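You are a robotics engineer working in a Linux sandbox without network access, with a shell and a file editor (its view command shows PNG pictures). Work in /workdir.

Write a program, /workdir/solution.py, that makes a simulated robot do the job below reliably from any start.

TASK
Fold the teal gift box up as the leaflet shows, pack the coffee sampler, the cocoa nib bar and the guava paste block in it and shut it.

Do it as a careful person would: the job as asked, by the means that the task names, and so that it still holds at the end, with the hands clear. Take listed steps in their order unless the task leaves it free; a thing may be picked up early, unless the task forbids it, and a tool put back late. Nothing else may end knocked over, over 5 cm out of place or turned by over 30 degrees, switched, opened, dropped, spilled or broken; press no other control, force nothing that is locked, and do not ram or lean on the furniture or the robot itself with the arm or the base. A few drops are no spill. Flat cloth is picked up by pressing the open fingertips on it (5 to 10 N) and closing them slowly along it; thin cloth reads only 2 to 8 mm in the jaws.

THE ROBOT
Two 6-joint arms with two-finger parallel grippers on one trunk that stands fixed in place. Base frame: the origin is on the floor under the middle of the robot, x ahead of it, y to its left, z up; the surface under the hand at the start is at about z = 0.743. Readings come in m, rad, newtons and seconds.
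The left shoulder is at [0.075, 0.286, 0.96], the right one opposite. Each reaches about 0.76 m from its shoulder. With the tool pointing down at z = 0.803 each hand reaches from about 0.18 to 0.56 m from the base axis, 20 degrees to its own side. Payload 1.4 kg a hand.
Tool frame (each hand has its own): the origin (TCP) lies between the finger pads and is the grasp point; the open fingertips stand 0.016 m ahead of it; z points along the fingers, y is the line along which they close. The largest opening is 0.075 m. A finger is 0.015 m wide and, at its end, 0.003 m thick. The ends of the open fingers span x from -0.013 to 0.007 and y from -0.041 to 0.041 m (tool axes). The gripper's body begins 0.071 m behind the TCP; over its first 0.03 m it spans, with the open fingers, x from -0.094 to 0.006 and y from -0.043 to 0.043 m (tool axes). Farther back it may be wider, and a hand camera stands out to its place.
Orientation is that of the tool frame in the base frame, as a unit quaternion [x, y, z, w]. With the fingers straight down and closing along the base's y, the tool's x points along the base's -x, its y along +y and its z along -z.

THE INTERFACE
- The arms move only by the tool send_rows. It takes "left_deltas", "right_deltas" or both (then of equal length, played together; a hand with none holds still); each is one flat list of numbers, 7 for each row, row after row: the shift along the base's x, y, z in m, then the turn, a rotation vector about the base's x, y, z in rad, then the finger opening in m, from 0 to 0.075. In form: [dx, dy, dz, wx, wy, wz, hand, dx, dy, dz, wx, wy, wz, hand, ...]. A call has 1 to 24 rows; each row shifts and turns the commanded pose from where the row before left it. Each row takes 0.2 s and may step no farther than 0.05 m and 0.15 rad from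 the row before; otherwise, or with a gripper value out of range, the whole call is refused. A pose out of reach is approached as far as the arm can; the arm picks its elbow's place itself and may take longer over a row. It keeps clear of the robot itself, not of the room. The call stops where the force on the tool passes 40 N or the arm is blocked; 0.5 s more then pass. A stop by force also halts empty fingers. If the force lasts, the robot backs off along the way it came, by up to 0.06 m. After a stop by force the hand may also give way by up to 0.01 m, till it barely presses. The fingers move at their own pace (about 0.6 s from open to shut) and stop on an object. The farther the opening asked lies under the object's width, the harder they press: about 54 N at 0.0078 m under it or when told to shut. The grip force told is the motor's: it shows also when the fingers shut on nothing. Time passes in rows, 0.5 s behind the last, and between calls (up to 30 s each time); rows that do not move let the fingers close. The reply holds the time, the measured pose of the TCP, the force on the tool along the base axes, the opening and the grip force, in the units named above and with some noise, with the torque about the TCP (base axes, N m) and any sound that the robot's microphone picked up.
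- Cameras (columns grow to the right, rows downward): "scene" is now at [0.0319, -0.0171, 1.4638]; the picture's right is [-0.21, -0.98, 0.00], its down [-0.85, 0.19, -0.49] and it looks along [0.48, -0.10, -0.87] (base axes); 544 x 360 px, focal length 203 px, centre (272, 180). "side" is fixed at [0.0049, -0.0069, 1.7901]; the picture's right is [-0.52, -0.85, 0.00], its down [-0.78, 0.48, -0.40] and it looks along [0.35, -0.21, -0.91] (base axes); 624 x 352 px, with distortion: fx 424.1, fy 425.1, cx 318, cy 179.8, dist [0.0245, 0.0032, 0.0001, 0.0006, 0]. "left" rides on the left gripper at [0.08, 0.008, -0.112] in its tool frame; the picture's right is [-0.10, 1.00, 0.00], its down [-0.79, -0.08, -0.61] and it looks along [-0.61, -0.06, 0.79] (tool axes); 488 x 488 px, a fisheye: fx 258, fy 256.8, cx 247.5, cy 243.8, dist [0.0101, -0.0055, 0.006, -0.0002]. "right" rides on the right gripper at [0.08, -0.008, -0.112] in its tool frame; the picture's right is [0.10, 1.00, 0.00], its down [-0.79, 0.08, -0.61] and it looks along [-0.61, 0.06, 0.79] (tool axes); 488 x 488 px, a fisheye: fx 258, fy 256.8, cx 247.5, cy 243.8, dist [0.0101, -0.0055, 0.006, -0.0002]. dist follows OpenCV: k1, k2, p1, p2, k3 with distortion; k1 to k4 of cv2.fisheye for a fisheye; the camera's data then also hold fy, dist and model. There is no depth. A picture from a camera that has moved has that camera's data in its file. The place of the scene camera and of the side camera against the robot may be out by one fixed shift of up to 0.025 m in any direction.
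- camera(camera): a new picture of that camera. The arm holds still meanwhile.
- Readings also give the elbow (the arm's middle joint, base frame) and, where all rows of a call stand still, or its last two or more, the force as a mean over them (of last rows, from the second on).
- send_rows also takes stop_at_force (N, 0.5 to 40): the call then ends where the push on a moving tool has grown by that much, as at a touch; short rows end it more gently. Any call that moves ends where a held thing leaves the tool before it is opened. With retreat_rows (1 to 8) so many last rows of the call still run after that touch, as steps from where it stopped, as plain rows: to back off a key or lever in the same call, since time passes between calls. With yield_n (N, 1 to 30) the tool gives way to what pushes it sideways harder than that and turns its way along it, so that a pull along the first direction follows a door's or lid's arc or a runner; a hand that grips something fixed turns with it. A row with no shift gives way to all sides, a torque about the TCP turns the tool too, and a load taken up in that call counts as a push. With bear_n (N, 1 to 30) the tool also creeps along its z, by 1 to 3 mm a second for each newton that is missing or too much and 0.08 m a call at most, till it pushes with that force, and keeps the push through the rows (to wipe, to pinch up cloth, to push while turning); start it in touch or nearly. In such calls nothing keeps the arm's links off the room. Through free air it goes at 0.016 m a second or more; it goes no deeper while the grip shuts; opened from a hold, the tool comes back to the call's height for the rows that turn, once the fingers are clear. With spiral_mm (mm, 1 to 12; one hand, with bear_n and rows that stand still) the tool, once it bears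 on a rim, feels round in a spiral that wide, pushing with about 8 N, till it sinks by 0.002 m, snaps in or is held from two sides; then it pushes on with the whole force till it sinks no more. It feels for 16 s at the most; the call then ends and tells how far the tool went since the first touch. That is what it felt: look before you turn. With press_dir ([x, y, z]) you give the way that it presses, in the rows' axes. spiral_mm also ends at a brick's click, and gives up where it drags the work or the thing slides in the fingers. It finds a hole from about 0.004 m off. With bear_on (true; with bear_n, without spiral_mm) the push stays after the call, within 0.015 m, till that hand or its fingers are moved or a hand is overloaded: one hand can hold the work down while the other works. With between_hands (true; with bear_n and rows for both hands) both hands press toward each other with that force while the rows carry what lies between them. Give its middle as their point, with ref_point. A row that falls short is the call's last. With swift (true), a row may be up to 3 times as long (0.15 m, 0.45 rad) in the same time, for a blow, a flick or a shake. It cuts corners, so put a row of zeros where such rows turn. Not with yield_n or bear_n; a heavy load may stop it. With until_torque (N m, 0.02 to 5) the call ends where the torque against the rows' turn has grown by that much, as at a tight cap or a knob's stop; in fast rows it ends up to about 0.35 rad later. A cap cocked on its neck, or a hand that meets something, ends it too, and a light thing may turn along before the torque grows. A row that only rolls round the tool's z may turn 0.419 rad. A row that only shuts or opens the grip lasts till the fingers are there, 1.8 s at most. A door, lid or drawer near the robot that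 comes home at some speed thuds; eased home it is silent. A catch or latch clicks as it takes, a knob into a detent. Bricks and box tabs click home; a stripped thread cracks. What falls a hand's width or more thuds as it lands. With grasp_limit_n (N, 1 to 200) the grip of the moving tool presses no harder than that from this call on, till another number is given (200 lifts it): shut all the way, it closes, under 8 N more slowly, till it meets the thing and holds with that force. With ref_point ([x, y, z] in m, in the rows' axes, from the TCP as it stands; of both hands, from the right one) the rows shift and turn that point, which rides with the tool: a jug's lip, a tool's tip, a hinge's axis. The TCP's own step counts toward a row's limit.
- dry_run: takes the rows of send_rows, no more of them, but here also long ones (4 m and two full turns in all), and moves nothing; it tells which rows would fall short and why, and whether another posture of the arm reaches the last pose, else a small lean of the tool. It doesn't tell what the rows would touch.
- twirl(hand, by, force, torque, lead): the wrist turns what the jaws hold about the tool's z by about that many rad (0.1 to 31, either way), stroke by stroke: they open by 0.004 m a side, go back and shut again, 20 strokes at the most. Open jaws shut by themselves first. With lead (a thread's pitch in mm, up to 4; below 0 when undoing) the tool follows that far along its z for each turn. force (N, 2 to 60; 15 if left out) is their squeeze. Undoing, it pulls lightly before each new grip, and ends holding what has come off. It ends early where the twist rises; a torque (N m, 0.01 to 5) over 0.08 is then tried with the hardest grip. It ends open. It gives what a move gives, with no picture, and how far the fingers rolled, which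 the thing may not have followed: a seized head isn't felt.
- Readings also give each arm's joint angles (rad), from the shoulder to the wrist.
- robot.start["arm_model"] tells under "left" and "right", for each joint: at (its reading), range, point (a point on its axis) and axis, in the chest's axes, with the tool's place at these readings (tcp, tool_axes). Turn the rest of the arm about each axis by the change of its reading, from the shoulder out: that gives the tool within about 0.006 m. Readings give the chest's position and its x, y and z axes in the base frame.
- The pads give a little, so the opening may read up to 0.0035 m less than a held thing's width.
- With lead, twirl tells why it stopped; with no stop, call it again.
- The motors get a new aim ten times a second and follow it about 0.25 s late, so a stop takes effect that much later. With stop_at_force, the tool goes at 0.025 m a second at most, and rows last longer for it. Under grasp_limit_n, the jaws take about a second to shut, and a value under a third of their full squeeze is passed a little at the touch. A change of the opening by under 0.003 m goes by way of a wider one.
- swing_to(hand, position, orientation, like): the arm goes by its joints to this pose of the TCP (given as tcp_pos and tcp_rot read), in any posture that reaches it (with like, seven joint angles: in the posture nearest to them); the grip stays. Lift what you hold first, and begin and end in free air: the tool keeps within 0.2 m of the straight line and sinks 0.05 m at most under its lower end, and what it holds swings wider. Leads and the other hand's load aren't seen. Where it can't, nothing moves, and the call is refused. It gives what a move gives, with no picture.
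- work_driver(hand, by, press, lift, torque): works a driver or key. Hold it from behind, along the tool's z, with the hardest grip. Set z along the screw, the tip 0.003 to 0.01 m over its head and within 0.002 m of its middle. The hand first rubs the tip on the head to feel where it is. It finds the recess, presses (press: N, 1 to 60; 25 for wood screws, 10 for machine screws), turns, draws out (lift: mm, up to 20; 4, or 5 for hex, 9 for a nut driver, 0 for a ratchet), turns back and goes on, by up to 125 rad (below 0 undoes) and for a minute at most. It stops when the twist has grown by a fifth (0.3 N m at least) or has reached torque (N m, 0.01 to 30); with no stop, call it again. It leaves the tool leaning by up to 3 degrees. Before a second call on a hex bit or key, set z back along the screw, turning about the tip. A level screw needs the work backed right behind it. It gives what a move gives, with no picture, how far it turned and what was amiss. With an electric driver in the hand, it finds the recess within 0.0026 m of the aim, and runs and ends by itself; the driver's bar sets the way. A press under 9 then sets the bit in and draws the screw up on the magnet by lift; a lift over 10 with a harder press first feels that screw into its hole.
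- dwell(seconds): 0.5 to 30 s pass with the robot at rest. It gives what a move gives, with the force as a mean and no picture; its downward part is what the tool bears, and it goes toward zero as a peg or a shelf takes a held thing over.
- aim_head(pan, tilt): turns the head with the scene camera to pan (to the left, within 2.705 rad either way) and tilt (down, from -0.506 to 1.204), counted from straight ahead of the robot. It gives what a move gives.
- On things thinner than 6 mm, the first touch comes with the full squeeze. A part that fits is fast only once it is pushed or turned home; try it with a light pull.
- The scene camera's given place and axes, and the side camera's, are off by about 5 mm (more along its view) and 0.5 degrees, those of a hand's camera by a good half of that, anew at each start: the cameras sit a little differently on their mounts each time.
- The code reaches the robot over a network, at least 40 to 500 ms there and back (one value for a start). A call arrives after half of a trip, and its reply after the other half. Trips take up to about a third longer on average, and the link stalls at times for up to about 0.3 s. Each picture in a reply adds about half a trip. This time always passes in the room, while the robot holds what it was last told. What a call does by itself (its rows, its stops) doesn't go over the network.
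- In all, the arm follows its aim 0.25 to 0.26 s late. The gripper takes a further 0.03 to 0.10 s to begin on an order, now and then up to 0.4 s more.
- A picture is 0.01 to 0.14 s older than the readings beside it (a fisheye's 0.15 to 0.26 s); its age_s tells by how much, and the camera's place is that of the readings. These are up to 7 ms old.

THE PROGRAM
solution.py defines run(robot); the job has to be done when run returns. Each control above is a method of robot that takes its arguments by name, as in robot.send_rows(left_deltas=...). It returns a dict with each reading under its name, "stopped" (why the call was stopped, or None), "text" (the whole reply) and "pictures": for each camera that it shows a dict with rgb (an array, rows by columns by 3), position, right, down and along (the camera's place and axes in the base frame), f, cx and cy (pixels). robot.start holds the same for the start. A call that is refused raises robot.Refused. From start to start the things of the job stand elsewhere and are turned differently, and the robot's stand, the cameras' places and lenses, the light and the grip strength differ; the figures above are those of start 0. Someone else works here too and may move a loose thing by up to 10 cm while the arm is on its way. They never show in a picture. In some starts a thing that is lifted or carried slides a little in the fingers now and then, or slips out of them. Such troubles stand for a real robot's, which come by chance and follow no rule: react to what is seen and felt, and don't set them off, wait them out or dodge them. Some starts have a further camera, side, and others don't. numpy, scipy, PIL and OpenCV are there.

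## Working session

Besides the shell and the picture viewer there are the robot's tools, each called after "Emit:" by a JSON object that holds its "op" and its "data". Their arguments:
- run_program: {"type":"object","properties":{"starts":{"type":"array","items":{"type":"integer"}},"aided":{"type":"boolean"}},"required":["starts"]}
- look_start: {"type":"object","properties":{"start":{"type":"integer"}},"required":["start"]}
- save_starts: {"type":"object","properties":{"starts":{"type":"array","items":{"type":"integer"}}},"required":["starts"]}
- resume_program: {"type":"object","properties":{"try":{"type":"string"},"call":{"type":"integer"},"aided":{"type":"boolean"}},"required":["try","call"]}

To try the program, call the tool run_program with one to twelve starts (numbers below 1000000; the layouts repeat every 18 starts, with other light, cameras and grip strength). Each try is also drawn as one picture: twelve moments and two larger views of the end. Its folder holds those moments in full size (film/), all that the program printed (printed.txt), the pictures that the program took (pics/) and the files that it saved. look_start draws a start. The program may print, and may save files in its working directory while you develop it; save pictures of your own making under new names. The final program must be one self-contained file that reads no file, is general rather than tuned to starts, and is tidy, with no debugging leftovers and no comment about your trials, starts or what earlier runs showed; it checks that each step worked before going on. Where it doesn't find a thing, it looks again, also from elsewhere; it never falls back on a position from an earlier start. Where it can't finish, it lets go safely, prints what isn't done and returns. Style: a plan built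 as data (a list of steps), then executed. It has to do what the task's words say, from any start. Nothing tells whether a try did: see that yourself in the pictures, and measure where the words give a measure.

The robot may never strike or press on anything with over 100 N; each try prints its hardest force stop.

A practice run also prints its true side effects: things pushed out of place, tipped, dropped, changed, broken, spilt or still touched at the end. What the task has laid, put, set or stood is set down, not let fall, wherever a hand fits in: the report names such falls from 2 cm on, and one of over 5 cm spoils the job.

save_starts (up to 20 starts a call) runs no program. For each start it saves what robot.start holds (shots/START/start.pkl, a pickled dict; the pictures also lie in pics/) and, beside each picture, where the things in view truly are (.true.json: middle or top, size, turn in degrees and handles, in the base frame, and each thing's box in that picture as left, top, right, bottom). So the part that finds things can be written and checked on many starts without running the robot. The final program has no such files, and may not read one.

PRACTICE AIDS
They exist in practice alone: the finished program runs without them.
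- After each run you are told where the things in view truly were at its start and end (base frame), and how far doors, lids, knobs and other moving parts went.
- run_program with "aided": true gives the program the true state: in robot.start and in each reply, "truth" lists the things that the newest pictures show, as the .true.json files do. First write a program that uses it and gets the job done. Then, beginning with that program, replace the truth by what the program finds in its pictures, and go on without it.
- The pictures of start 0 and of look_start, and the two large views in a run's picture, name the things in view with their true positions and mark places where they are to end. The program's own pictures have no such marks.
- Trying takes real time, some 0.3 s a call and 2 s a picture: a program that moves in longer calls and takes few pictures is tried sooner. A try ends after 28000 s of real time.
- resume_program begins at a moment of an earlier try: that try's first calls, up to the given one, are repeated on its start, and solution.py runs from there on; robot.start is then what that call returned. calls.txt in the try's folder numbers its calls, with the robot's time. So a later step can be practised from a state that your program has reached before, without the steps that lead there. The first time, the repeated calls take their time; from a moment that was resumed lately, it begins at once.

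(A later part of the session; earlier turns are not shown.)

```bash
cd /workdir/runs; for s in 64 65 66; do echo "#### $s"; sed -n '/^== 18a/,$p' 074_start$s/log.txt | cut -c1-200 | head -75; done
```

```text
#### 64
== 18a roll the right side wall over the ears call 552 t=1058
  559 front wall r[ 43 -64  39] g3 F[ 2 -3  1] box[399  -9 -92] RBE=81 RI=19 RO=46 RT=1
  567 ear l[93 37 40] g2 F[-1 -1  4] box[400  -8 -91] LI=16
  572 square l[94 26 30] g2 F[ 3  3 11] box[400  -8 -91] back=84 front=92 LBE=90
  573 square r[ 44 -58  39] g3 F[ 3 -8  6] box[400  -8 -91] 
  579 raised r[ 97 -14  87] g0 F[ 3 -1 -3] box[400  -8 -91] tilt1 z0.746 RBE=89 RO=87
  580 spread r[124  -3  58] g54 F[ 3 -4  5] box[399  -8 -91] tilt1 z0.746 RBE=93 RI=38 RO=91 RT=15
      RFE=100 RBE=93 RO=91 RT=15 RI=38 RW=0
  581 half r[104  -6  55] g39 F[ 7 -5  8] box[400  -7 -91] RT=58
      RFE=100 RBE=93 RO=91 RT=58 RI=39 RW=0
  583 rolled r[97 -9 30] g35 F[ 3 -2  3] box[400  -7 -91] RBE=90 RI=83 RT=63
      front=91 RFE=99 RBE=90 RO=90 RT=63 RI=83
  586 squeezed [92. 24. 24.] g8.3 gf53.1 F[2. 4. 0.] t=63.7 i=116.1 heard=0
  587 palm10 [92. 25. 20.] g9.0 gf20.7 F[-8. -4. 20.] t=63.7 i=116.1 heard=0
  588 palm18 [94. 24. 17.] g8.8 gf18.6 F[-7. -2. 26.] t=66.2 i=113.7 heard=0
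  589 palm21 [95. 23. 15.] g8.7 gf11.6 F[-5.  0. 28.] t=67.8 i=112.1 heard=0
  590 palm24 [96. 22. 14.] g9.1 gf6.7 F[-7. -2. 30.] t=69.2 i=110.8 heard=0
  591 palm25 [97. 21. 13.] g9.1 gf6.3 F[-5. -1. 32.] t=69.9 i=110.1 heard=0
  592 open [91. 21. 12.] g26.2 gf0.2 F[-4.  2. 28.] t=75.1 i=87.2 heard=0
  593 eased [88. 26. 19.] g26.3 gf0.3 F[-0.  2. -2.] t=73.4 i=92.6 heard=0
  595 squeezed [92. 26. 26.] g8.4 gf53.1 F[4. 5. 1.] t=66.2 i=113.8 heard=0
  596 palm10 [93. 26. 22.] g9.2 gf19.0 F[-7. -2. 19.] t=66.7 i=113.3 heard=0
  597 palm18 [94. 27. 19.] g9.1 gf19.5 F[-6. -3. 25.] t=68.2 i=111.7 heard=0
  598 palm21 [95. 25. 16.] g9.3 gf11.2 F[-5. -1. 26.] t=69.1 i=110.9 heard=0
  599 palm24 [97. 23. 14.] g9.4 gf6.2 F[-5. -1. 27.] t=69.9 i=110.2 heard=0
  600 palm25 [97. 23. 14.] g9.4 gf6.1 F[-5. -1. 28.] t=70.3 i=109.7 heard=0
  601 open [91. 22. 13.] g26.0 gf0.1 F[-3.  1. 28.] t=76.0 i=86.1 heard=0
  602 eased [87. 28. 19.] g26.1 gf0.1 F[-1.  3. -2.] t=73.2 i=92.1 heard=0
  604 squeezed [92. 28. 27.] g8.5 gf50.3 F[3. 4. 0.] t=66.2 i=113.7 heard=0
  605 palm10 [93. 28. 23.] g9.0 gf18.3 F[-8. -4. 18.] t=66.9 i=113.1 heard=0
  606 palm18 [93. 28. 20.] g9.0 gf18.6 F[-5. -2. 25.] t=68.2 i=111.8 heard=0
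  607 palm21 [95. 26. 16.] g9.0 gf11.3 F[-6. -2. 26.] t=69.1 i=110.9 heard=0
  608 palm24 [96. 25. 15.] g9.1 gf6.0 F[-5. -3. 29.] t=70.0 i=110.0 heard=0
  609 palm25 [96. 26. 15.] g9.1 gf6.3 F[-5. -4. 29.] t=70.5 i=109.5 heard=0
  610 open [90. 24. 13.] g26.2 gf0.2 F[-5. -1. 29.] t=76.5 i=85.4 heard=0
  611 eased [91. 25. 19.] g26.2 gf0.4 F[-0.  1. -4.] t=70.5 i=99.2 heard=0
 look (462, 0.87, 1765) [403.   8. -87.] err[-1.4  0.5  0.1] front=89(87) back=79(84) LO=41(38) RFE=95(90) RO=41(40) RT=39(37) RI=57(58)
== 18b roll the right side wall over the ears call 618 t=1168
  627 front wall r[ 43 -61  40] g2 F[ 1 -2  0] box[396   3 -87] back=79 front=89 RBE=81 RFE=90 RI=58 RO=40 RT=37
  635 ear l[93 28 34] g2 F[-2 -1  5] box[396   4 -87] LO=38 LT=1
  640 square l[94 25 30] g2 F[ 2  4 11] box[397   5 -86] back=85 front=92
  641 square r[ 43 -57  39] g3 F[ 3 -8  7] box[397   5 -86] 
  646 spread r[ 98 -14  56] g48 F[ 3 -1 -4] box[396   4 -86] tilt1 z0.746 RBE=89 RO=86
      front=92 RFE=90 RBE=89 RO=86 RT=39 RI=60
  647 half r[100 -11  49] g39 F[ 4 -5  3] box[396   4 -86] RI=71 RT=40
      front=92 RFE=90 RBE=89 RO=86 RT=40 RI=71
  649 rolled r[101 -15  26] g35 F[ 3 -2  2] box[396   4 -86] RI=100 RT=53
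      front=91 RFE=90 RBE=89 RO=88 RT=53 RI=100
  652 squeezed [92. 26. 26.] g8.4 gf53.2 F[3. 4. 1.] t=62.3 i=117.5 heard=0
  653 palm10 [93. 27. 22.] g8.8 gf18.4 F[-8. -4. 19.] t=63.0 i=116.7 heard=0
  654 palm18 [94. 26. 19.] g8.9 gf19.0 F[-7. -2. 24.] t=66.3 i=113.6 heard=0
  655 palm21 [95. 24. 15.] g9.3 gf11.6 F[-5. -2. 26.] t=67.7 i=112.2 heard=0
  656 palm24 [96. 23. 14.] g9.2 gf6.1 F[-6. -3. 28.] t=69.3 i=110.7 heard=0
  657 palm25 [97. 22. 13.] g9.2 gf6.4 F[-5. -3. 29.] t=70.1 i=110.0 heard=0
  658 open [90. 22. 13.] g25.8 gf0.1 F[-4.  3. 30.] t=70.5 i=106.0 heard=0
  659 eased [90. 27. 19.] g25.9 gf0.1 F[-0.  1. -2.] t=69.5 i=106.9 heard=0
  661 squeezed [92. 27. 26.] g8.5 gf52.8 F[3. 5. 0.] t=67.6 i=112.3 heard=0
  662 palm10 [93. 28. 21.] g9.2 gf19.0 F[-8. -2. 20.] t=67.8 i=112.2 heard=0
  663 palm18 [93. 27. 19.] g9.1 gf18.1 F[-6. -0. 24.] t=68.5 i=111.5 heard=0
  664 palm21 [95. 25. 15.] g9.2 gf11.1 F[-4. -2. 26.] t=69.1 i=110.9 heard=0
  665 palm24 [97. 23. 13.] g9.5 gf5.8 F[-5. -2. 28.] t=69.8 i=110.2 heard=0
  666 palm25 [97. 23. 13.] g9.5 gf6.5 F[-5. -3. 29.] t=70.3 i=109.8 heard=0
  667 open [90. 23. 13.] g26.1 gf0.0 F[-5. -1. 32.] t=70.6 i=105.7 heard=0
  668 eased [89. 27. 19.] g26.2 gf0.3 F[ 0.  1. -2.] t=69.2 i=98.3 heard=0
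  670 squeezed [92. 27. 26.] g8.4 gf53.2 F[ 4.  4. -1.] t=67.4 i=112.6 heard=0
  671 palm10 [93. 28. 22.] g8.9 gf18.6 F[-7. -2. 19.] t=67.6 i=112.4 heard=0
  672 palm18 [93. 27. 19.] g8.9 gf18.1 F[-5. -2. 24.] t=68.3 i=111.7 heard=0
  673 palm21 [95. 26. 16.] g9.0 gf11.2 F[-3. -2. 25.] t=68.9 i=111.1 heard=0
  674 palm24 [96. 24. 14.] g9.2 gf5.8 F[-5. -1. 28.] t=69.7 i=110.4 heard=0
  675 palm25 [97. 24. 13.] g9.2 gf5.7 F[-5. -3. 30.] t=70.2 i=109.8 heard=0
  676 open [90. 23. 12.] g26.2 gf0.1 F[-5.  1. 28.] t=76.1 i=86.0 heard=0
  677 eased [91. 26. 18.] g26.4 gf0.8 F[-0.  1. -2.] t=73.4 i=95.4 heard=0
 look (390, 0.84, 1618) [397.  13. -84.] err[-0.5  0.8 -0.3] RFE=95(90) RO=45(45) RT=49(43) RI=65(69)
== 18c roll the right side wall over the ears call 684 t=1279
-- bring [415.   0. -90.]
#### 65
== 18a roll the right side wall over the ears call 469 t=1147
  475 front wall r[ 41 -66  40] g2 F[ 1 -1  0] box[420  -5 -91] RI=22 RO=48 RT=1
  481 ear l[91 35 39] g2 F[-1 -1  2] box[420  -5 -91] 
  486 square l[93 24 28] g2 F[ 3  0 16] box[422  -4 -90] front=92
  487 square r[ 44 -58  38] g3 F[  4 -10   6] box[422  -4 -90] 
  493 raised r[ 96 -13  84] g0 F[ 1  0 -2] box[422  -4 -90] tilt1 z0.745 RBE=90 RO=90
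  494 spread r[128  -4  56] g54 F[4 1 5] box[423  -4 -90] tilt1 z0.745 RI=41 RT=20
      RFE=94 RBE=91 RO=90 RT=20 RI=41
  495 half r[105  -5  56] g39 F[ 6 -5 10] box[423  -4 -90] RT=56
      RFE=96 RBE=92 RO=91 RT=56 RI=41
  497 rolled r[99 -7 29] g35 F[ 3 -3  3] box[423  -4 -90] LT=1 RBE=92 RI=87 RT=60
      front=91 RFE=94 RBE=92 RO=90 RT=60 RI=87
  500 squeezed [94. 25. 22.] g8.3 gf59.6 F[ 2.  3. -1.] t=58.4 i=121.1 heard=0
  501 palm10 [94. 23. 19.] g8.8 gf21.0 F[-6. -1. 23.] t=58.2 i=121.2 heard=0
  502 palm18 [95. 22. 16.] g8.8 gf20.7 F[-4. -2. 28.] t=58.3 i=121.2 heard=0
  503 palm21 [96. 20. 13.] g9.1 gf13.0 F[-6. -2. 28.] t=58.5 i=121.0 heard=0
  504 palm24 [97. 18. 11.] g9.4 gf8.5 F[-7. -3. 33.] t=58.7 i=120.4 heard=0
  505 palm25 [97. 18. 10.] g9.4 gf8.1 F[-6. -2. 32.] t=58.8 i=120.3 heard=0
  506 open [91. 18. 10.] g25.8 gf0.1 F[-6.  1. 32.] t=63.2 i=99.1 heard=0
  507 eased [87. 26. 22.] g26.4 gf0.2 F[-4.  2.  2.] t=63.9 i=98.2 heard=0
  509 squeezed [94. 27. 23.] g8.3 gf56.5 F[ 1.  2. -1.] t=61.2 i=118.5 heard=0
  510 palm10 [94. 25. 19.] g8.7 gf20.5 F[-6. -3. 22.] t=59.8 i=119.8 heard=0
  511 palm18 [95. 23. 15.] g8.7 gf19.7 F[-4. -2. 27.] t=59.7 i=119.8 heard=0
  512 palm21 [95. 22. 13.] g9.2 gf12.5 F[-4. -2. 28.] t=59.7 i=119.9 heard=0
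  513 palm24 [97. 19. 11.] g9.2 gf7.7 F[-3. -2. 32.] t=59.7 i=119.7 heard=0
  514 palm25 [97. 19. 10.] g9.2 gf7.5 F[-6. -3. 32.] t=59.8 i=119.7 heard=0
  515 open [90. 19. 10.] g26.2 gf0.1 F[-6.  3. 32.] t=65.2 i=97.2 heard=0
  516 eased [86. 28. 22.] g26.2 gf0.2 F[-3.  0.  2.] t=65.1 i=97.3 heard=0
  518 squeezed [93. 28. 23.] g8.5 gf53.6 F[ 4.  2. -0.] t=62.9 i=116.9 heard=0
  519 palm10 [94. 26. 19.] g8.8 gf20.4 F[-4. -2. 20.] t=60.9 i=118.7 heard=0
  520 palm18 [94. 25. 17.] g8.8 gf20.0 F[-5. -3. 26.] t=60.7 i=118.9 heard=0
  521 palm21 [96. 23. 13.] g8.9 gf12.4 F[-3. -1. 26.] t=60.6 i=119.0 heard=0
  522 palm24 [97. 20. 11.] g9.0 gf6.6 F[-2.  2. 30.] t=60.6 i=119.0 heard=0
  523 palm25 [97. 20. 11.] g9.0 gf7.3 F[-3. -1. 30.] t=60.6 i=119.0 heard=0
  524 open [90. 21. 10.] g25.6 gf0.0 F[-3.  3. 30.] t=66.0 i=96.5 heard=0
  525 eased [86. 29. 22.] g26.0 gf0.1 F[-1.  2.  0.] t=65.7 i=96.7 heard=0
 look (511, 0.9, 1877) [410.  -2. -88.] err[-1.2  1.1 -0. ] front=87(86) back=79(82) LO=41(38) RO=41(40) RT=39(30) RI=50(59)
== 18b roll the right side wall over the ears call 532 t=1283
  538 front wall r[ 42 -62  40] g2 F[ 2 -1  1] box[420  -1 -88] back=78 front=87 LI=15 RBE=86 RFE=90 RI=59 RO=40 RT=30
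  546 ear l[92 27 33] g2 F[-2 -1  2] box[421   0 -88] LO=38
  551 square l[92 25 28] g2 F[ 0  1 16] box[422   1 -87] front=92
  552 square r[ 43 -56  38] g3 F[  2 -10   6] box[422   1 -87] 
  557 spread r[ 97 -11  55] g48 F[ 3 -2 -2] box[420   0 -88] tilt1 z0.746 RBE=89 RI=68 RO=89 RT=35
      front=92 RFE=90 RBE=89 RO=89 RT=35 RI=68
  558 half r[99 -8 49] g39 F[ 2 -6  5] box[420   0 -88] RI=76
      front=92 RFE=90 RBE=90 RO=90 RT=35 RI=76
  560 rolled r[104 -16  22] g35 F[ 2 -3  1] box[421   0 -88] RI=106 RT=51
      front=91 RFE=92 RBE=90 RO=89 RT=51 RI=106
  563 squeezed [94. 25. 22.] g8.4 gf59.9 F[3. 4. 1.] t=56.7 i=122.8 heard=0
  564 palm10 [94. 24. 19.] g8.6 gf21.2 F[-5. -1. 22.] t=58.7 i=120.8 heard=0
  565 palm18 [95. 21. 14.] g8.6 gf21.1 F[-5. -2. 29.] t=59.5 i=120.0 heard=0
  566 palm21 [96. 19. 12.] g8.8 gf12.9 F[-3. -1. 30.] t=60.2 i=119.4 heard=0
  567 palm24 [97. 17. 10.] g8.9 gf7.2 F[-6. -1. 33.] t=60.7 i=118.9 heard=0
  568 palm25 [97. 17. 10.] g8.9 gf7.2 F[-6. -2. 32.] t=61.1 i=118.5 heard=0
  569 open [90. 18.  9.] g26.0 gf0.1 F[-4.  3. 32.] t=68.4 i=94.4 heard=0
  570 eased [87. 26. 21.] g25.9 gf0.5 F[-3.  4.  3.] t=68.2 i=94.3 heard=0
  572 squeezed [94. 27. 23.] g8.4 gf60.1 F[1. 4. 0.] t=65.0 i=114.9 heard=0
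  573 palm10 [94. 25. 19.] g8.7 gf20.9 F[-6. -2. 22.] t=63.4 i=116.4 heard=0
  574 palm18 [94. 23. 15.] g8.7 gf20.8 F[-4. -1. 28.] t=63.2 i=116.5 heard=0
  575 palm21 [96. 21. 11.] g8.9 gf13.0 F[-3. -0. 29.] t=63.2 i=116.5 heard=0
  576 palm24 [97. 19. 10.] g9.0 gf7.2 F[-2. -0. 32.] t=63.2 i=116.5 heard=0
  577 palm25 [97. 19. 10.] g9.0 gf7.0 F[-2. -0. 33.] t=63.4 i=116.4 heard=0
  578 open [90. 20. 10.] g25.8 gf0.1 F[-4.  3. 33.] t=69.9 i=92.8 heard=0
  579 eased [86. 28. 21.] g26.2 gf0.2 F[-3.  0.  2.] t=69.2 i=93.2 heard=0
  581 squeezed [94. 28. 23.] g8.4 gf60.2 F[3. 3. 0.] t=65.9 i=114.0 heard=0
  582 palm10 [94. 26. 19.] g8.8 gf20.1 F[-4. -2. 22.] t=63.8 i=116.0 heard=0
  583 palm18 [94. 25. 17.] g8.6 gf20.7 F[-5. -1. 27.] t=63.7 i=116.1 heard=0
  584 palm21 [95. 22. 12.] g8.7 gf12.9 F[-5. -1. 28.] t=63.7 i=116.1 heard=0
  585 palm24 [96. 20. 11.] g8.9 gf6.7 F[-5. -3. 31.] t=63.7 i=116.0 heard=0
  586 palm25 [97. 20. 10.] g9.0 gf6.9 F[-3. -0. 30.] t=63.7 i=116.0 heard=0
  587 open [89. 20. 10.] g25.8 gf0.0 F[-3.  2. 30.] t=70.0 i=92.5 heard=0
  588 eased [86. 28. 22.] g26.1 gf0.2 F[-2.  2.  1.] t=69.4 i=93.1 heard=0
 look (524, 0.93, 1890) [402.   1. -85.] err[-0.6  1.6 -0.7] RT=42(34) RI=55(63)
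== 18c roll the right side wall over the ears call 595 t=1419
  602 front wall r[ 43 -62  40] g2 F[ 1 -4  1] box[412   2 -86] front=86 RBE=86 RI=63 RO=40 RT=34
#### 66
== 18a roll the right side wall over the ears call 491 t=975
  502 front wall r[ 42 -66  39] g3 F[0 3 0] box[417  -8 -87] front=84 RI=18 RO=48 RT=1
  508 ear l[92 35 40] g2 F[-3 -3  3] box[417  -7 -87] LBE=89
  513 square l[94 26 31] g2 F[ 2  1 12] box[419  -6 -86] front=92
  514 square r[ 43 -58  37] g3 F[ 3 -6  6] box[419  -6 -86] 
  520 raised r[ 95 -16  84] g0 F[ 1  0 -3] box[418  -7 -87] tilt1 z0.746 RBE=90 RO=90
  521 spread r[127  -8  56] g54 F[ 6 -4  5] box[417  -4 -87] tilt1 z0.746 back=82 RBE=95 RFE=107 RI=33 RT=24
      back=82 RFE=107 RBE=95 RO=91 RT=24 RI=33
  522 half r[104  -9  55] g39 F[ 6 -2  9] box[418  -3 -87] RFE=103 RT=62
      RFE=103 RBE=93 RO=91 RT=62 RI=34
  524 rolled r[ 96 -11  29] g34 F[ 2 -2  3] box[418  -3 -87] RBE=92 RFE=99 RI=86
      front=91 RFE=99 RBE=92 RO=90 RT=62 RI=86
  527 squeezed [92. 22. 23.] g8.0 gf55.1 F[2. 3. 0.] t=60.4 i=119.2 heard=0
  528 palm10 [91. 20. 20.] g8.8 gf19.1 F[-6. -2. 19.] t=60.5 i=119.1 heard=0
  529 palm18 [92. 18. 18.] g8.8 gf19.4 F[-8. -4. 25.] t=60.6 i=119.0 heard=0
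  530 palm21 [93. 17. 13.] g9.0 gf11.8 F[-7. -3. 28.] t=60.8 i=118.8 heard=0
  531 palm24 [94. 15. 12.] g9.1 gf6.5 F[-6. -2. 30.] t=61.0 i=118.6 heard=0
  532 palm25 [94. 15. 12.] g9.1 gf5.8 F[-7. -2. 32.] t=61.4 i=118.3 heard=0
  533 open [87. 14. 10.] g25.7 gf0.0 F[-7.  2. 29.] t=66.9 i=95.8 heard=0
  534 eased [85. 22. 21.] g26.1 gf0.6 F[-2.  3.  1.] t=66.7 i=97.1 heard=0
  536 squeezed [92. 23. 24.] g8.3 gf54.8 F[2. 3. 0.] t=61.1 i=118.5 heard=0
  537 palm10 [91. 21. 21.] g8.6 gf19.3 F[-6. -2. 21.] t=61.0 i=118.7 heard=0
  538 palm18 [91. 20. 18.] g8.6 gf19.2 F[-7. -2. 26.] t=61.1 i=118.6 heard=0
  539 palm21 [92. 18. 14.] g8.7 gf11.4 F[-6. -2. 27.] t=61.1 i=118.5 heard=0
  540 palm24 [93. 17. 13.] g8.9 gf6.4 F[-7. -2. 30.] t=61.3 i=118.4 heard=0
  541 palm25 [93. 16. 12.] g8.9 gf6.3 F[-6. -2. 31.] t=61.6 i=118.0 heard=0
  542 open [87. 15. 10.] g25.9 gf0.0 F[-8.  1. 33.] t=68.5 i=94.2 heard=0
  543 eased [84. 24. 21.] g25.9 gf1.0 F[-5.  1.  2.] t=68.2 i=94.8 heard=0
  545 squeezed [91. 24. 23.] g8.7 gf52.1 F[ 3.  4. -0.] t=63.7 i=116.1 heard=0
  546 palm10 [91. 22. 20.] g8.6 gf18.6 F[-5. -2. 18.] t=62.8 i=116.9 heard=0
  547 palm18 [91. 21. 17.] g8.6 gf19.4 F[-5. -2. 27.] t=62.7 i=117.0 heard=0
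  548 palm21 [92. 19. 13.] g8.7 gf12.1 F[-5. -2. 28.] t=62.7 i=117.0 heard=0
  549 palm24 [93. 16. 12.] g9.3 gf6.0 F[-6. -1. 31.] t=62.8 i=116.9 heard=0
  550 palm25 [93. 17. 12.] g9.3 gf6.5 F[-6. -4. 31.] t=63.0 i=116.7 heard=0
  551 open [87. 16. 11.] g25.9 gf0.1 F[-4.  3. 30.] t=66.4 i=95.9 heard=0
  552 eased [84. 24. 22.] g26.1 gf0.3 F[ 1.  3. -2.] t=66.3 i=96.7 heard=0
 look (482, 0.88, 1915) [406.   2. -85.] err[-0.1  1.5 -0.2] front=87(86) back=79(82) LO=42(37) LI=11(18) RO=41(40) RT=33(31) RI=55(58)
== 18b roll the right side wall over the ears call 559 t=1090
  569 front wall r[ 42 -63  40] g2 F[ 1 -4  1] box[409   1 -85] back=79 front=87 RBE=86 RFE=90 RI=58 RO=40 RT=31
  578 ear l[92 30 35] g2 F[-4 -3  6] box[409   2 -85] LO=37 LT=1
  583 square l[94 27 30] g2 F[ 2  0 13] box[411   3 -84] front=92 LFE=92
  584 square r[ 43 -57  39] g3 F[  2 -11   7] box[411   3 -84] 
  589 spread r[ 98 -15  55] g48 F[ 3  0 -3] box[411   3 -84] tilt1 z0.746 RBE=90 RI=66 RO=89 RT=36
      front=92 RFE=90 RBE=90 RO=89 RT=36 RI=66
  590 half r[ 99 -14  48] g39 F[ 2 -2  4] box[411   3 -84] RI=76
      front=92 RFE=90 RBE=90 RO=90 RT=36 RI=76
  592 rolled r[101 -20  24] g35 F[ 2 -2  2] box[411   3 -83] RI=102 RT=51
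      front=91 RFE=92 RBE=90 RO=90 RT=51 RI=102
  595 squeezed [94. 22. 22.] g8.6 gf54.7 F[ 2.  2. -2.] t=59.5 i=120.1 heard=0
  596 palm10 [92. 19. 18.] g9.0 gf19.1 F[-7. -5. 25.] t=60.7 i=118.9 heard=0
  597 palm18 [95. 18. 14.] g8.9 gf18.5 F[-3. -2. 27.] t=61.4 i=118.2 heard=0
  598 palm21 [95. 16. 12.] g9.3 gf12.7 F[-4. -2. 31.] t=65.9 i=114.0 heard=0
  599 palm24 [96. 14. 10.] g9.3 gf7.1 F[-6. -4. 33.] t=68.6 i=111.4 heard=0
  600 palm25 [97. 14. 10.] g9.3 gf6.5 F[-4. -2. 34.] t=69.6 i=110.4 heard=0
  601 open [90. 14.  9.] g26.5 gf0.1 F[-6.  1. 34.] t=76.4 i=86.7 heard=0
  602 eased [87. 23. 21.] g26.6 gf0.2 F[-4. -0.  2.] t=75.6 i=87.4 heard=0
  604 squeezed [94. 24. 23.] g8.6 gf53.6 F[2. 2. 0.] t=65.0 i=114.9 heard=0
  605 palm10 [92. 21. 19.] g9.1 gf18.3 F[-2. -3. 18.] t=65.1 i=114.7 heard=0
  606 palm18 [92. 20. 16.] g9.1 gf18.6 F[-3. -3. 27.] t=65.7 i=114.2 heard=0
  607 palm21 [94. 17. 12.] g9.2 gf12.0 F[-3. -3. 30.] t=67.1 i=112.9 heard=0
  608 palm24 [95. 16. 11.] g9.3 gf6.8 F[-5. -4. 32.] t=69.4 i=110.6 heard=0
  609 palm25 [95. 16. 10.] g9.4 gf7.0 F[-4. -4. 32.] t=70.2 i=109.9 heard=0
  610 open [89. 15. 10.] g26.5 gf0.0 F[-4. -1. 30.] t=70.4 i=106.3 heard=0
  611 eased [86. 24. 21.] g26.5 gf0.1 F[ 1.  4. -1.] t=69.6 i=107.1 heard=0
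  613 squeezed [93. 23. 26.] g8.2 gf54.3 F[2. 3. 0.] t=64.1 i=115.7 heard=0
  614 palm10 [93. 22. 22.] g8.7 gf18.3 F[-9. -4. 22.] t=64.4 i=115.5 heard=0
  615 palm18 [94. 21. 18.] g9.3 gf19.7 F[-10.  -5.  26.] t=65.3 i=114.5 heard=0
  616 palm21 [95. 19. 14.] g9.4 gf11.6 F[-7. -1. 27.] t=66.4 i=113.5 heard=0
  617 palm24 [96. 16. 12.] g9.4 gf6.8 F[-6. -1. 30.] t=68.2 i=111.8 heard=0
  618 palm25 [96. 17. 12.] g9.5 gf6.8 F[-7. -2. 32.] t=69.3 i=110.7 heard=0
  619 open [89. 16. 10.] g26.2 gf0.1 F[-7.  0. 32.] t=76.2 i=86.5 heard=0
  620 eased [89. 25. 21.] g25.8 gf0.7 F[1. 1. 0.] t=69.0 i=96.9 heard=0
 look (464, 0.9, 1803) [399.   6. -82.] err[0.5 1.2 0.1] LI=12(18) RO=49(50) RT=57(42) RI=54(71)
== 18c roll the right side wall over the ears call 627 t=1206
-- bring [415.   0. -90.]
```

```bash
cd /workdir/runs; for s in 58 59 60 61 63 69 70 71; do echo "#### $s"; sed -n '/^== 18a/,/^== 20a/p' 074_start$s/log.txt | grep -E '^==|rolled|front=.*RFE.*RO|front=.*LFE.*LO|squeezed|palm18|palm25|open|eased|look|square l' | cut -c1-130 ; done
```

```text
#### 58
== 18a roll the right side wall over the ears call 405 t=816
  424 square l[94 25 31] g2 F[ 1  3 11] box[419  -3 -90] back=85 front=92 LO=39
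  435 rolled r[ 95 -12  28] g35 F[ 2 -2  2] box[415   0 -92] front=86 RFE=89 RI=55 RT=96
      front=86 RFE=89 RBE=89 RO=89 RT=96 RI=55
  438 squeezed [90. 25. 27.] g9.3 gf50.0 F[1. 1. 0.] t=69.9 i=110.2 heard=0
  440 palm18 [91. 25. 16.] g10.0 gf19.1 F[-8. -4. 23.] t=80.3 i=100.0 heard=2
  443 palm25 [93. 21.  9.] g10.1 gf6.5 F[-4. -0. 24.] t=81.0 i=99.3 heard=2
  444 open [88. 18.  5.] g25.9 gf0.1 F[-3.  1. 27.] t=81.1 i=98.2 heard=2
  445 eased [94. 24. 14.] g26.2 gf0.0 F[ 1.  1. -3.] t=81.1 i=98.2 heard=2
 look (416, 0.89, 1677) [428.  11. -83.] err[-2.1 -0.7 -0.5] back=86 LFE=89(84) LBE=91(86) LO=40(37) RBE=90 RO=90(90) RT=90(81) RI
== 19a roll the left side wall over the ears call 452 t=901
  463 raised l[ 96 -12  86] g0 F[ 0  3 -3] box[429   9 -83] front=90 LBE=89 LFE=90 LO=89
      front=90 LFE=90 LBE=90 LO=90 LT=28 LI=37 LW=1
      front=90 LFE=90 LBE=90 LO=90 LT=78 LI=36
  467 rolled l[ 98 -12  27] g35 F[-4 -2  4] box[429   9 -83] LI=52 LT=98
      front=91 LFE=90 LBE=89 LO=89 LT=98 LI=52
  470 squeezed [89. 26. 25.] g8.5 gf37.9 F[ 2. -4. -0.] t=69.3 i=110.8 heard=2
  472 palm18 [91. 24. 19.] g9.1 gf19.6 F[-6. -1. 27.] t=80.2 i=100.2 heard=4
  475 palm25 [95. 21. 13.] g9.3 gf6.2 F[-4. -1. 33.] t=90.8 i=89.6 heard=4
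  476 open [87. 21. 13.] g26.3 gf0.1 F[-4. -3. 33.] t=90.8 i=88.5 heard=4
  477 eased [85. 28. 22.] g26.4 gf0.1 F[-2. -3.  1.] t=90.8 i=88.5 heard=4
 look (338, 0.89, 1399) [436.   7. -85.] err[-1.  -1.2 -0.1] front=91 LO=90(90) LT=90(91) LI=90(88) RT=90(82) RI=90(98)
== 20a pack the coffee sampler call 486 t=964
#### 59
== 18a roll the right side wall over the ears call 530 t=1047
  550 square l[93 24 29] g2 F[0 3 7] box[398   0 -86] tilt1 z0.745 back=85 front=92 RO=44
  561 rolled r[94 -9 25] g35 F[ 1 -1  2] box[390  11 -91] front=86 RFE=89 RI=61 RT=95
      front=86 RFE=89 RBE=89 RO=89 RT=95 RI=61
  564 squeezed [91. 25. 25.] g8.8 gf54.3 F[0. 2. 1.] t=69.7 i=110.4 heard=0
  566 palm18 [92. 23. 17.] g9.8 gf19.8 F[-7. -4. 28.] t=80.1 i=100.2 heard=2
  569 palm25 [94. 21. 14.] g9.9 gf6.9 F[-9. -2. 36.] t=84.5 i=95.9 heard=2
  571 eased [89. 26. 19.] g26.2 gf0.1 F[-2.  2.  3.] t=85.9 i=93.5 heard=2
 look (413, 0.88, 1549) [406.   8. -85.] err[-0.3  1.  -0.3] back=85 RFE=90(90) RBE=90 RO=90(90) RT=90(86) RI=90(94)
== 19a roll the left side wall over the ears call 580 t=1135
  592 raised l[96 -9 86] g0 F[-2  0 -2] box[398   5 -85] front=91 LBE=89 LFE=89 LO=87
      front=91 LFE=90 LBE=90 LO=90 LT=14 LI=41 LW=1
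      front=91 LFE=90 LBE=89 LO=86 LT=69 LI=42
  596 rolled l[97 -9 29] g34 F[-3 -1  3] box[398   5 -85] LI=50 LT=97
      front=91 LFE=90 LBE=89 LO=89 LT=97 LI=50
  599 squeezed [90. 25. 26.] g8.3 gf53.4 F[-0. -4. -1.] t=69.5 i=110.5 heard=2
  601 palm18 [92. 26. 17.] g9.4 gf14.5 F[-7.  1. 24.] t=82.1 i=98.3 heard=4
  604 palm25 [97. 22. 10.] g9.2 gf6.5 F[-6. -1. 29.] t=91.0 i=89.4 heard=4
  605 open [90. 22. 10.] g25.9 gf0.0 F[-6. -3. 29.] t=90.9 i=88.4 heard=4
  606 eased [89. 26. 17.] g26.5 gf0.1 F[ 1. -2. -3.] t=90.9 i=88.4 heard=4
 look (351, 0.88, 1427) [408.   4. -87.] err[-1.  -0.8 -0.8] front=93(91) LO=90(90) LT=90(91) LI=90(88)
== 20a pack the coffee sampler call 613 t=1198
#### 60
== 18a roll the right side wall over the ears call 459 t=1036
  479 square l[95 26 32] g2 F[ 1  2 11] box[423  -8 -88] front=92
      front=91 RFE=96 RBE=89 RO=87 RT=66 RI=45
  490 rolled r[ 99 -14  26] g35 F[ 2 -3  3] box[419  -7 -90] RFE=92 RI=62 RT=91
      front=91 RFE=92 RBE=89 RO=89 RT=91 RI=62
  493 squeezed [90. 25. 26.] g8.5 gf56.6 F[ 1.  4. -2.] t=70.2 i=109.9 heard=0
  495 palm18 [90. 22. 17.] g9.2 gf21.2 F[-10.  -1.  26.] t=80.2 i=100.1 heard=2
  498 palm25 [91. 18.  8.] g9.4 gf7.0 F[-6.  1. 27.] t=89.4 i=91.0 heard=2
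  499 open [84. 17.  7.] g25.8 gf0.1 F[-2.  5. 29.] t=89.5 i=89.8 heard=2
  500 eased [87. 27. 19.] g26.2 gf0.1 F[-0.  2. -1.] t=89.5 i=89.8 heard=2
 look (438, 0.87, 1515) [416.  -4. -87.] err[-0.2  0.2 -0.6] front=94(91) back=84(84) RFE=90(90) RO=90(90) RT=90(90) RI=90(90)
== 19a roll the left side wall over the ears call 507 t=1135
      front=90 LFE=98 LBE=93 LO=91 LT=18 LI=44 LW=1
      front=90 LFE=97 LBE=90 LO=90 LT=68 LI=45 LW=1
  521 rolled l[ 99 -12  27] g35 F[-3 -3  3] box[424  -4 -87] front=90 LFE=94 LI=58 LT=92
      front=90 back=85 LFE=94 LBE=90 LO=90 LT=92 LI=58
  524 squeezed [92. 23. 23.] g8.3 gf58.0 F[ 1. -2. -2.] t=71.0 i=109.1 heard=2
  526 palm18 [94. 20. 16.] g8.8 gf20.8 F[-7.  2. 28.] t=77.7 i=102.6 heard=2
  529 palm25 [97. 18. 11.] g9.2 gf7.4 F[-7.  2. 32.] t=91.6 i=88.8 heard=4
  530 open [90. 17. 11.] g25.9 gf0.0 F[-6. -3. 32.] t=91.6 i=87.8 heard=4
  531 eased [87. 25. 21.] g26.3 gf0.1 F[-3. -1.  1.] t=91.6 i=87.8 heard=4
 look (351, 0.89, 1320) [422.  -5. -89.] err[-0.1  0.4 -0.4] front=90(89) LFE=90(90) LO=90(90) LT=90(92) LI=90(88)
== 20a pack the coffee sampler call 538 t=1203
#### 61
== 18a roll the right side wall over the ears call 465 t=951
  482 square l[92 23 28] g2 F[-2 -1 10] box[409  -9 -90] tilt1 z0.746 front=92
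  493 rolled r[ 97 -11  27] g35 F[ 2 -2  2] box[406  -6 -92] front=86 RFE=89 RI=54 RT=96
      front=86 RFE=89 RBE=89 RO=89 RT=96 RI=54
  496 squeezed [93. 26. 27.] g8.9 gf54.2 F[0. 1. 0.] t=70.1 i=109.9 heard=0
  498 palm18 [94. 23. 17.] g9.7 gf19.9 F[-9. -2. 26.] t=80.1 i=100.3 heard=2
  501 palm25 [96. 20.  8.] g10.2 gf5.6 F[-6. -1. 26.] t=83.0 i=97.4 heard=2
  502 open [90. 19.  7.] g25.9 gf0.0 F[-2.  3. 26.] t=83.0 i=96.3 heard=2
  503 eased [90. 26. 16.] g25.7 gf0.0 F[-1.  2. -3.] t=83.0 i=96.3 heard=2
 look (444, 0.89, 1599) [417.   6. -83.] err[-0.4 -0.6  0.6] back=86 LO=40(37) LT=-5(1) LI=24(24) RBE=90(90) RO=90(90) RT=90(83) R
== 19a roll the left side wall over the ears call 510 t=1037
  521 raised l[ 94 -12  87] g0 F[-4 -3  0] box[419   5 -83] front=91 LBE=90 LFE=90 LO=89
      front=91 LFE=90 LBE=90 LO=90 LT=15 LI=50 LW=-1
      front=91 LFE=90 LBE=90 LO=90 LT=57 LI=57
  525 rolled l[ 99 -14  24] g35 F[-3 -2  2] box[419   4 -83] LI=53 LT=98
      front=91 LFE=90 LBE=89 LO=89 LT=98 LI=53
  528 squeezed [90. 20. 23.] g8.6 gf40.9 F[ 2. -5. -2.] t=74.7 i=105.5 heard=2
  530 palm18 [91. 21. 16.] g9.1 gf20.0 F[-10.   0.  25.] t=80.2 i=100.1 heard=4
  533 palm25 [94. 17.  9.] g9.4 gf6.3 F[-6. -1. 30.] t=82.7 i=97.6 heard=4
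  534 open [88. 15.  7.] g26.1 gf0.2 F[-5. -4. 30.] t=85.5 i=93.9 heard=4
  535 eased [90. 21. 16.] g26.2 gf0.1 F[-1. -3. -2.] t=85.5 i=93.9 heard=4
 look (333, 0.88, 1291) [431.   3. -85.] err[-1.4 -0.8  0.5] front=90 LO=90(90) LT=90(86) LI=90(94) RT=90(84) RI=90(96)
== 20a pack the coffee sampler call 544 t=1101
#### 63
== 18a roll the right side wall over the ears call 427 t=872
  451 square l[93 24 30] g2 F[2 2 9] box[428   1 -89] front=92
  462 rolled r[95 -9 27] g35 F[ 1 -3  4] box[425  10 -92] RFE=90 RI=63 RO=89 RT=92
      front=91 RFE=90 RBE=90 RO=89 RT=92 RI=63
  465 squeezed [84. 28. 27.] g8.7 gf54.8 F[ 2.  5. -2.] t=68.8 i=111.3 heard=0
  467 palm18 [85. 26. 18.] g9.0 gf18.2 F[-10.  -0.  25.] t=80.5 i=99.9 heard=2
  470 palm25 [88. 23. 10.] g9.3 gf6.2 F[-5.  3. 26.] t=87.7 i=92.7 heard=2
  471 open [81. 22.  9.] g26.2 gf0.1 F[-4.  4. 27.] t=88.3 i=91.1 heard=2
  472 eased [84. 32. 20.] g26.3 gf0.1 F[-2.  3. -0.] t=88.3 i=91.1 heard=2
 look (433, 0.9, 1371) [415.   8. -89.] err[-0.5  0.5 -0.4] front=91(91) back=84 LO=41(39) RO=90(90) RT=90(88) RI=90(91)
== 19a roll the left side wall over the ears call 479 t=964
      front=91 LFE=94 LBE=92 LO=90 LT=16 LI=35 LW=-0
      front=91 LFE=94 LBE=89 LO=84 LT=80 LI=34
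  497 rolled l[ 99 -11  29] g35 F[-2 -3  3] box[425  10 -89] LFE=90 LI=55 LO=89 LT=95
      front=91 LFE=90 LBE=89 LO=89 LT=95 LI=55
  500 squeezed [91. 26. 26.] g8.6 gf54.8 F[ 2. -3. -1.] t=73.3 i=106.8 heard=2
  502 palm18 [92. 23. 18.] g8.8 gf19.2 F[-8.  0. 25.] t=79.9 i=100.4 heard=4
  504 eased [90. 25. 18.] g26.2 gf0.1 F[-5.  0.  8.] t=81.8 i=97.5 heard=4
 look (316, 0.88, 1176) [420.   7. -90.] err[-0.4  0.  -0.5] LFE=90(90) LBE=90(90) LO=90(90) LT=90(82) LI=90(98)
== 20a pack the coffee sampler call 513 t=1024
#### 69
== 18a roll the right side wall over the ears call 470 t=987
  490 square l[93 24 30] g2 F[ 2  2 10] box[426  -7 -88] front=92
  501 rolled r[ 96 -11  27] g35 F[ 2 -4  3] box[424   0 -90] front=86 RFE=89 RI=58 RO=89 RT=95
      front=86 RFE=89 RBE=89 RO=89 RT=95 RI=58
  504 squeezed [89. 26. 25.] g9.1 gf54.8 F[1. 1. 0.] t=70.6 i=109.5 heard=0
  506 palm18 [89. 22. 16.] g9.6 gf19.9 F[-7. -3. 26.] t=79.8 i=100.5 heard=2
  509 palm25 [91. 18.  4.] g10.3 gf6.9 F[-6. -0. 26.] t=80.9 i=99.4 heard=2
  510 open [87. 15.  2.] g25.8 gf0.1 F[-3.  4. 26.] t=81.0 i=98.3 heard=2
  511 eased [87. 24. 14.] g26.1 gf0.0 F[-1.  1. -2.] t=81.0 i=98.3 heard=2
 look (405, 0.89, 1413) [424.  11. -80.] err[-0.5  0.5  0.1] back=85(86) LO=39(37) RO=90(90) RT=90(81) RI=90(98)
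== 19a roll the left side wall over the ears call 518 t=1080
 look (421, 0.9, 1443) [416.   1. -89.] err[-0.3  1.7 -0.3] LT=-5(1) RT=90(81) RI=90(98)
  543 raised l[ 94 -14  84] g0 F[-1  3 -3] box[428   0 -89] front=90 LFE=90 LO=88
      front=90 LFE=90 LBE=90 LO=90 LT=13 LI=50 LW=1
      front=90 LFE=90 LBE=90 LO=90 LT=47 LI=70
  547 rolled l[ 99 -15  23] g35 F[-2 -3  2] box[428   0 -89] LI=77 LT=77
      front=90 LFE=90 LBE=89 LO=88 LT=77 LI=77
  550 squeezed [92. 23. 22.] g8.2 gf54.4 F[ 1. -4. -2.] t=69.6 i=110.5 heard=2
  552 palm18 [93. 18. 13.] g8.9 gf19.0 F[-3. -1. 29.] t=72.8 i=107.4 heard=2
  555 palm25 [95. 16. 10.] g9.1 gf6.9 F[-5.  1. 33.] t=90.5 i=89.9 heard=4
  556 open [87. 16.  9.] g26.5 gf0.0 F[-6. -2. 31.] t=90.5 i=88.9 heard=4
  557 eased [87. 26. 21.] g26.6 gf0.0 F[-3. -2. -0.] t=90.5 i=88.9 heard=4
 look (349, 0.9, 1285) [418.  -5. -90.] err[-0.6  0.7  0.3] front=91(90) LFE=90(90) LO=90(90) LT=90(90) LI=90(89) RT=90(82) RI=90(
== 20a pack the coffee sampler call 564 t=1170
#### 70
== 18a roll the right side wall over the ears call 432 t=970
  450 square l[93 24 29] g2 F[ 1  2 11] box[409   3 -88] front=92
  461 rolled r[ 95 -11  25] g35 F[ 3 -3  2] box[403  15 -93] RI=78 RO=89 RT=81
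      front=91 RFE=90 RBE=89 RO=89 RT=81 RI=78
  464 squeezed [86. 31. 26.] g8.9 gf57.3 F[4. 7. 1.] t=68.1 i=112.0 heard=0
  466 palm18 [86. 26. 17.] g9.6 gf19.9 F[-7. -0. 26.] t=71.1 i=109.0 heard=0
  469 palm25 [88. 23. 12.] g9.9 gf7.3 F[-7. -1. 32.] t=78.5 i=101.7 heard=0
  470 open [81. 22. 11.] g25.2 gf0.0 F[-6.  2. 29.] t=80.3 i=98.9 heard=2
  471 eased [82. 31. 23.] g25.5 gf0.0 F[-1.  1.  1.] t=80.1 i=99.1 heard=2
 look (459, 0.9, 1745) [402.  14. -92.] err[ 0.7 -0.2 -0.1] front=91(91) back=84(83) RO=90(90) RT=90(80) RI=90(99)
== 19a roll the left side wall over the ears call 478 t=1060
      front=91 LFE=100 LBE=93 LO=91 LT=23 LI=37 LW=1
      front=91 LFE=99 LBE=91 LO=90 LT=76 LI=36 LW=1
  498 rolled l[ 97 -12  28] g35 F[-2 -3  3] box[399  13 -91] LFE=95 LI=58 LT=90
      front=91 back=84 LFE=95 LBE=90 LO=90 LT=90 LI=58
  501 squeezed [91. 23. 24.] g8.3 gf59.0 F[ 1. -4. -1.] t=70.2 i=109.9 heard=2
  503 palm18 [92. 21. 14.] g9.1 gf15.8 F[-8.  3. 28.] t=82.5 i=97.9 heard=4
  506 palm25 [95. 18. 11.] g9.2 gf7.4 F[-6.  1. 30.] t=91.1 i=89.3 heard=4
  507 open [88. 17. 10.] g26.5 gf0.1 F[-7. -2. 32.] t=91.1 i=88.3 heard=4
  508 eased [87. 25. 19.] g26.2 gf0.0 F[-1. -2. -1.] t=91.1 i=88.3 heard=4
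 look (380, 0.87, 1526) [398.   6. -91.] err[0.1 0.1 0.6] LFE=90(90) LO=90(90) LT=90(91) LI=90(88) RT=90(80) RI=90(100)
== 20a pack the coffee sampler call 515 t=1130
#### 71
== 18a roll the right side wall over the ears call 478 t=1087
  500 square l[95 26 29] g2 F[1 4 9] box[414   7 -88] front=92 LFE=91
      front=92 RFE=97 RBE=90 RO=90 RT=59 RI=54
  511 rolled r[ 98 -12  26] g35 F[ 3 -3  2] box[412   7 -89] RI=90 RT=63
      front=91 RFE=97 RBE=90 RO=90 RT=63 RI=90
  514 squeezed [91. 25. 24.] g8.2 gf56.6 F[3. 4. 1.] t=62.2 i=117.6 heard=0
  516 palm18 [91. 21. 16.] g8.7 gf19.1 F[-5. -0. 29.] t=62.6 i=117.2 heard=0
  519 palm25 [93. 17. 11.] g9.2 gf7.3 F[-4. -0. 31.] t=69.0 i=111.0 heard=0
  520 open [87. 18. 11.] g26.2 gf0.1 F[-3.  2. 31.] t=76.3 i=86.9 heard=0
  521 eased [83. 26. 22.] g26.3 gf0.0 F[0. 4. 2.] t=75.5 i=87.4 heard=0
  523 squeezed [90. 26. 24.] g8.2 gf57.2 F[3. 5. 0.] t=67.5 i=112.5 heard=0
  525 palm18 [90. 23. 18.] g8.9 gf20.1 F[-6.  0. 26.] t=67.8 i=112.2 heard=0
  528 palm25 [93. 19. 12.] g9.2 gf7.3 F[-5. -1. 30.] t=77.2 i=103.1 heard=0
  529 open [86. 19. 11.] g26.1 gf0.0 F[-3.  2. 30.] t=80.6 i=98.7 heard=2
  530 eased [84. 25. 21.] g26.2 gf0.0 F[-2.  1.  1.] t=80.7 i=98.6 heard=2
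 look (437, 0.89, 1310) [413.   6. -87.] err[-0.4 -1.   0.1] front=91(91) back=84(83) LO=44(42) RFE=90(90) RO=90(90) RT=90(81) RI=
== 19a roll the left side wall over the ears call 537 t=1203
      front=91 LFE=94 LBE=92 LO=90 LT=14 LI=44 LW=1
      front=91 LFE=94 LBE=89 LO=89 LT=70 LI=45
  552 rolled l[ 97 -12  25] g35 F[-1 -2  4] box[413   7 -87] LI=61 LT=89
      front=91 LFE=93 LBE=89 LO=89 LT=89 LI=61
  555 squeezed [89. 24. 23.] g8.6 gf56.0 F[ 1. -4. -2.] t=71.3 i=108.9 heard=2
  557 palm18 [90. 22. 16.] g8.8 gf20.2 F[-11.   1.  27.] t=80.0 i=100.3 heard=4
  560 palm25 [92. 19. 11.] g9.1 gf6.6 F[-8.  0. 29.] t=90.1 i=90.3 heard=4
  561 open [86. 18.  9.] g26.1 gf0.2 F[-5. -3. 30.] t=90.4 i=89.0 heard=4
  562 eased [87. 27. 19.] g26.2 gf0.1 F[-1. -2.  0.] t=90.4 i=89.0 heard=4
 look (353, 0.9, 1117) [418.   3. -90.] err[-0.6 -1.2 -0.1] LFE=90(90) LO=90(90) LT=90(90) LI=90(89) RT=90(81) RI=90(99)
== 20a pack the coffee sampler call 569 t=1273
```

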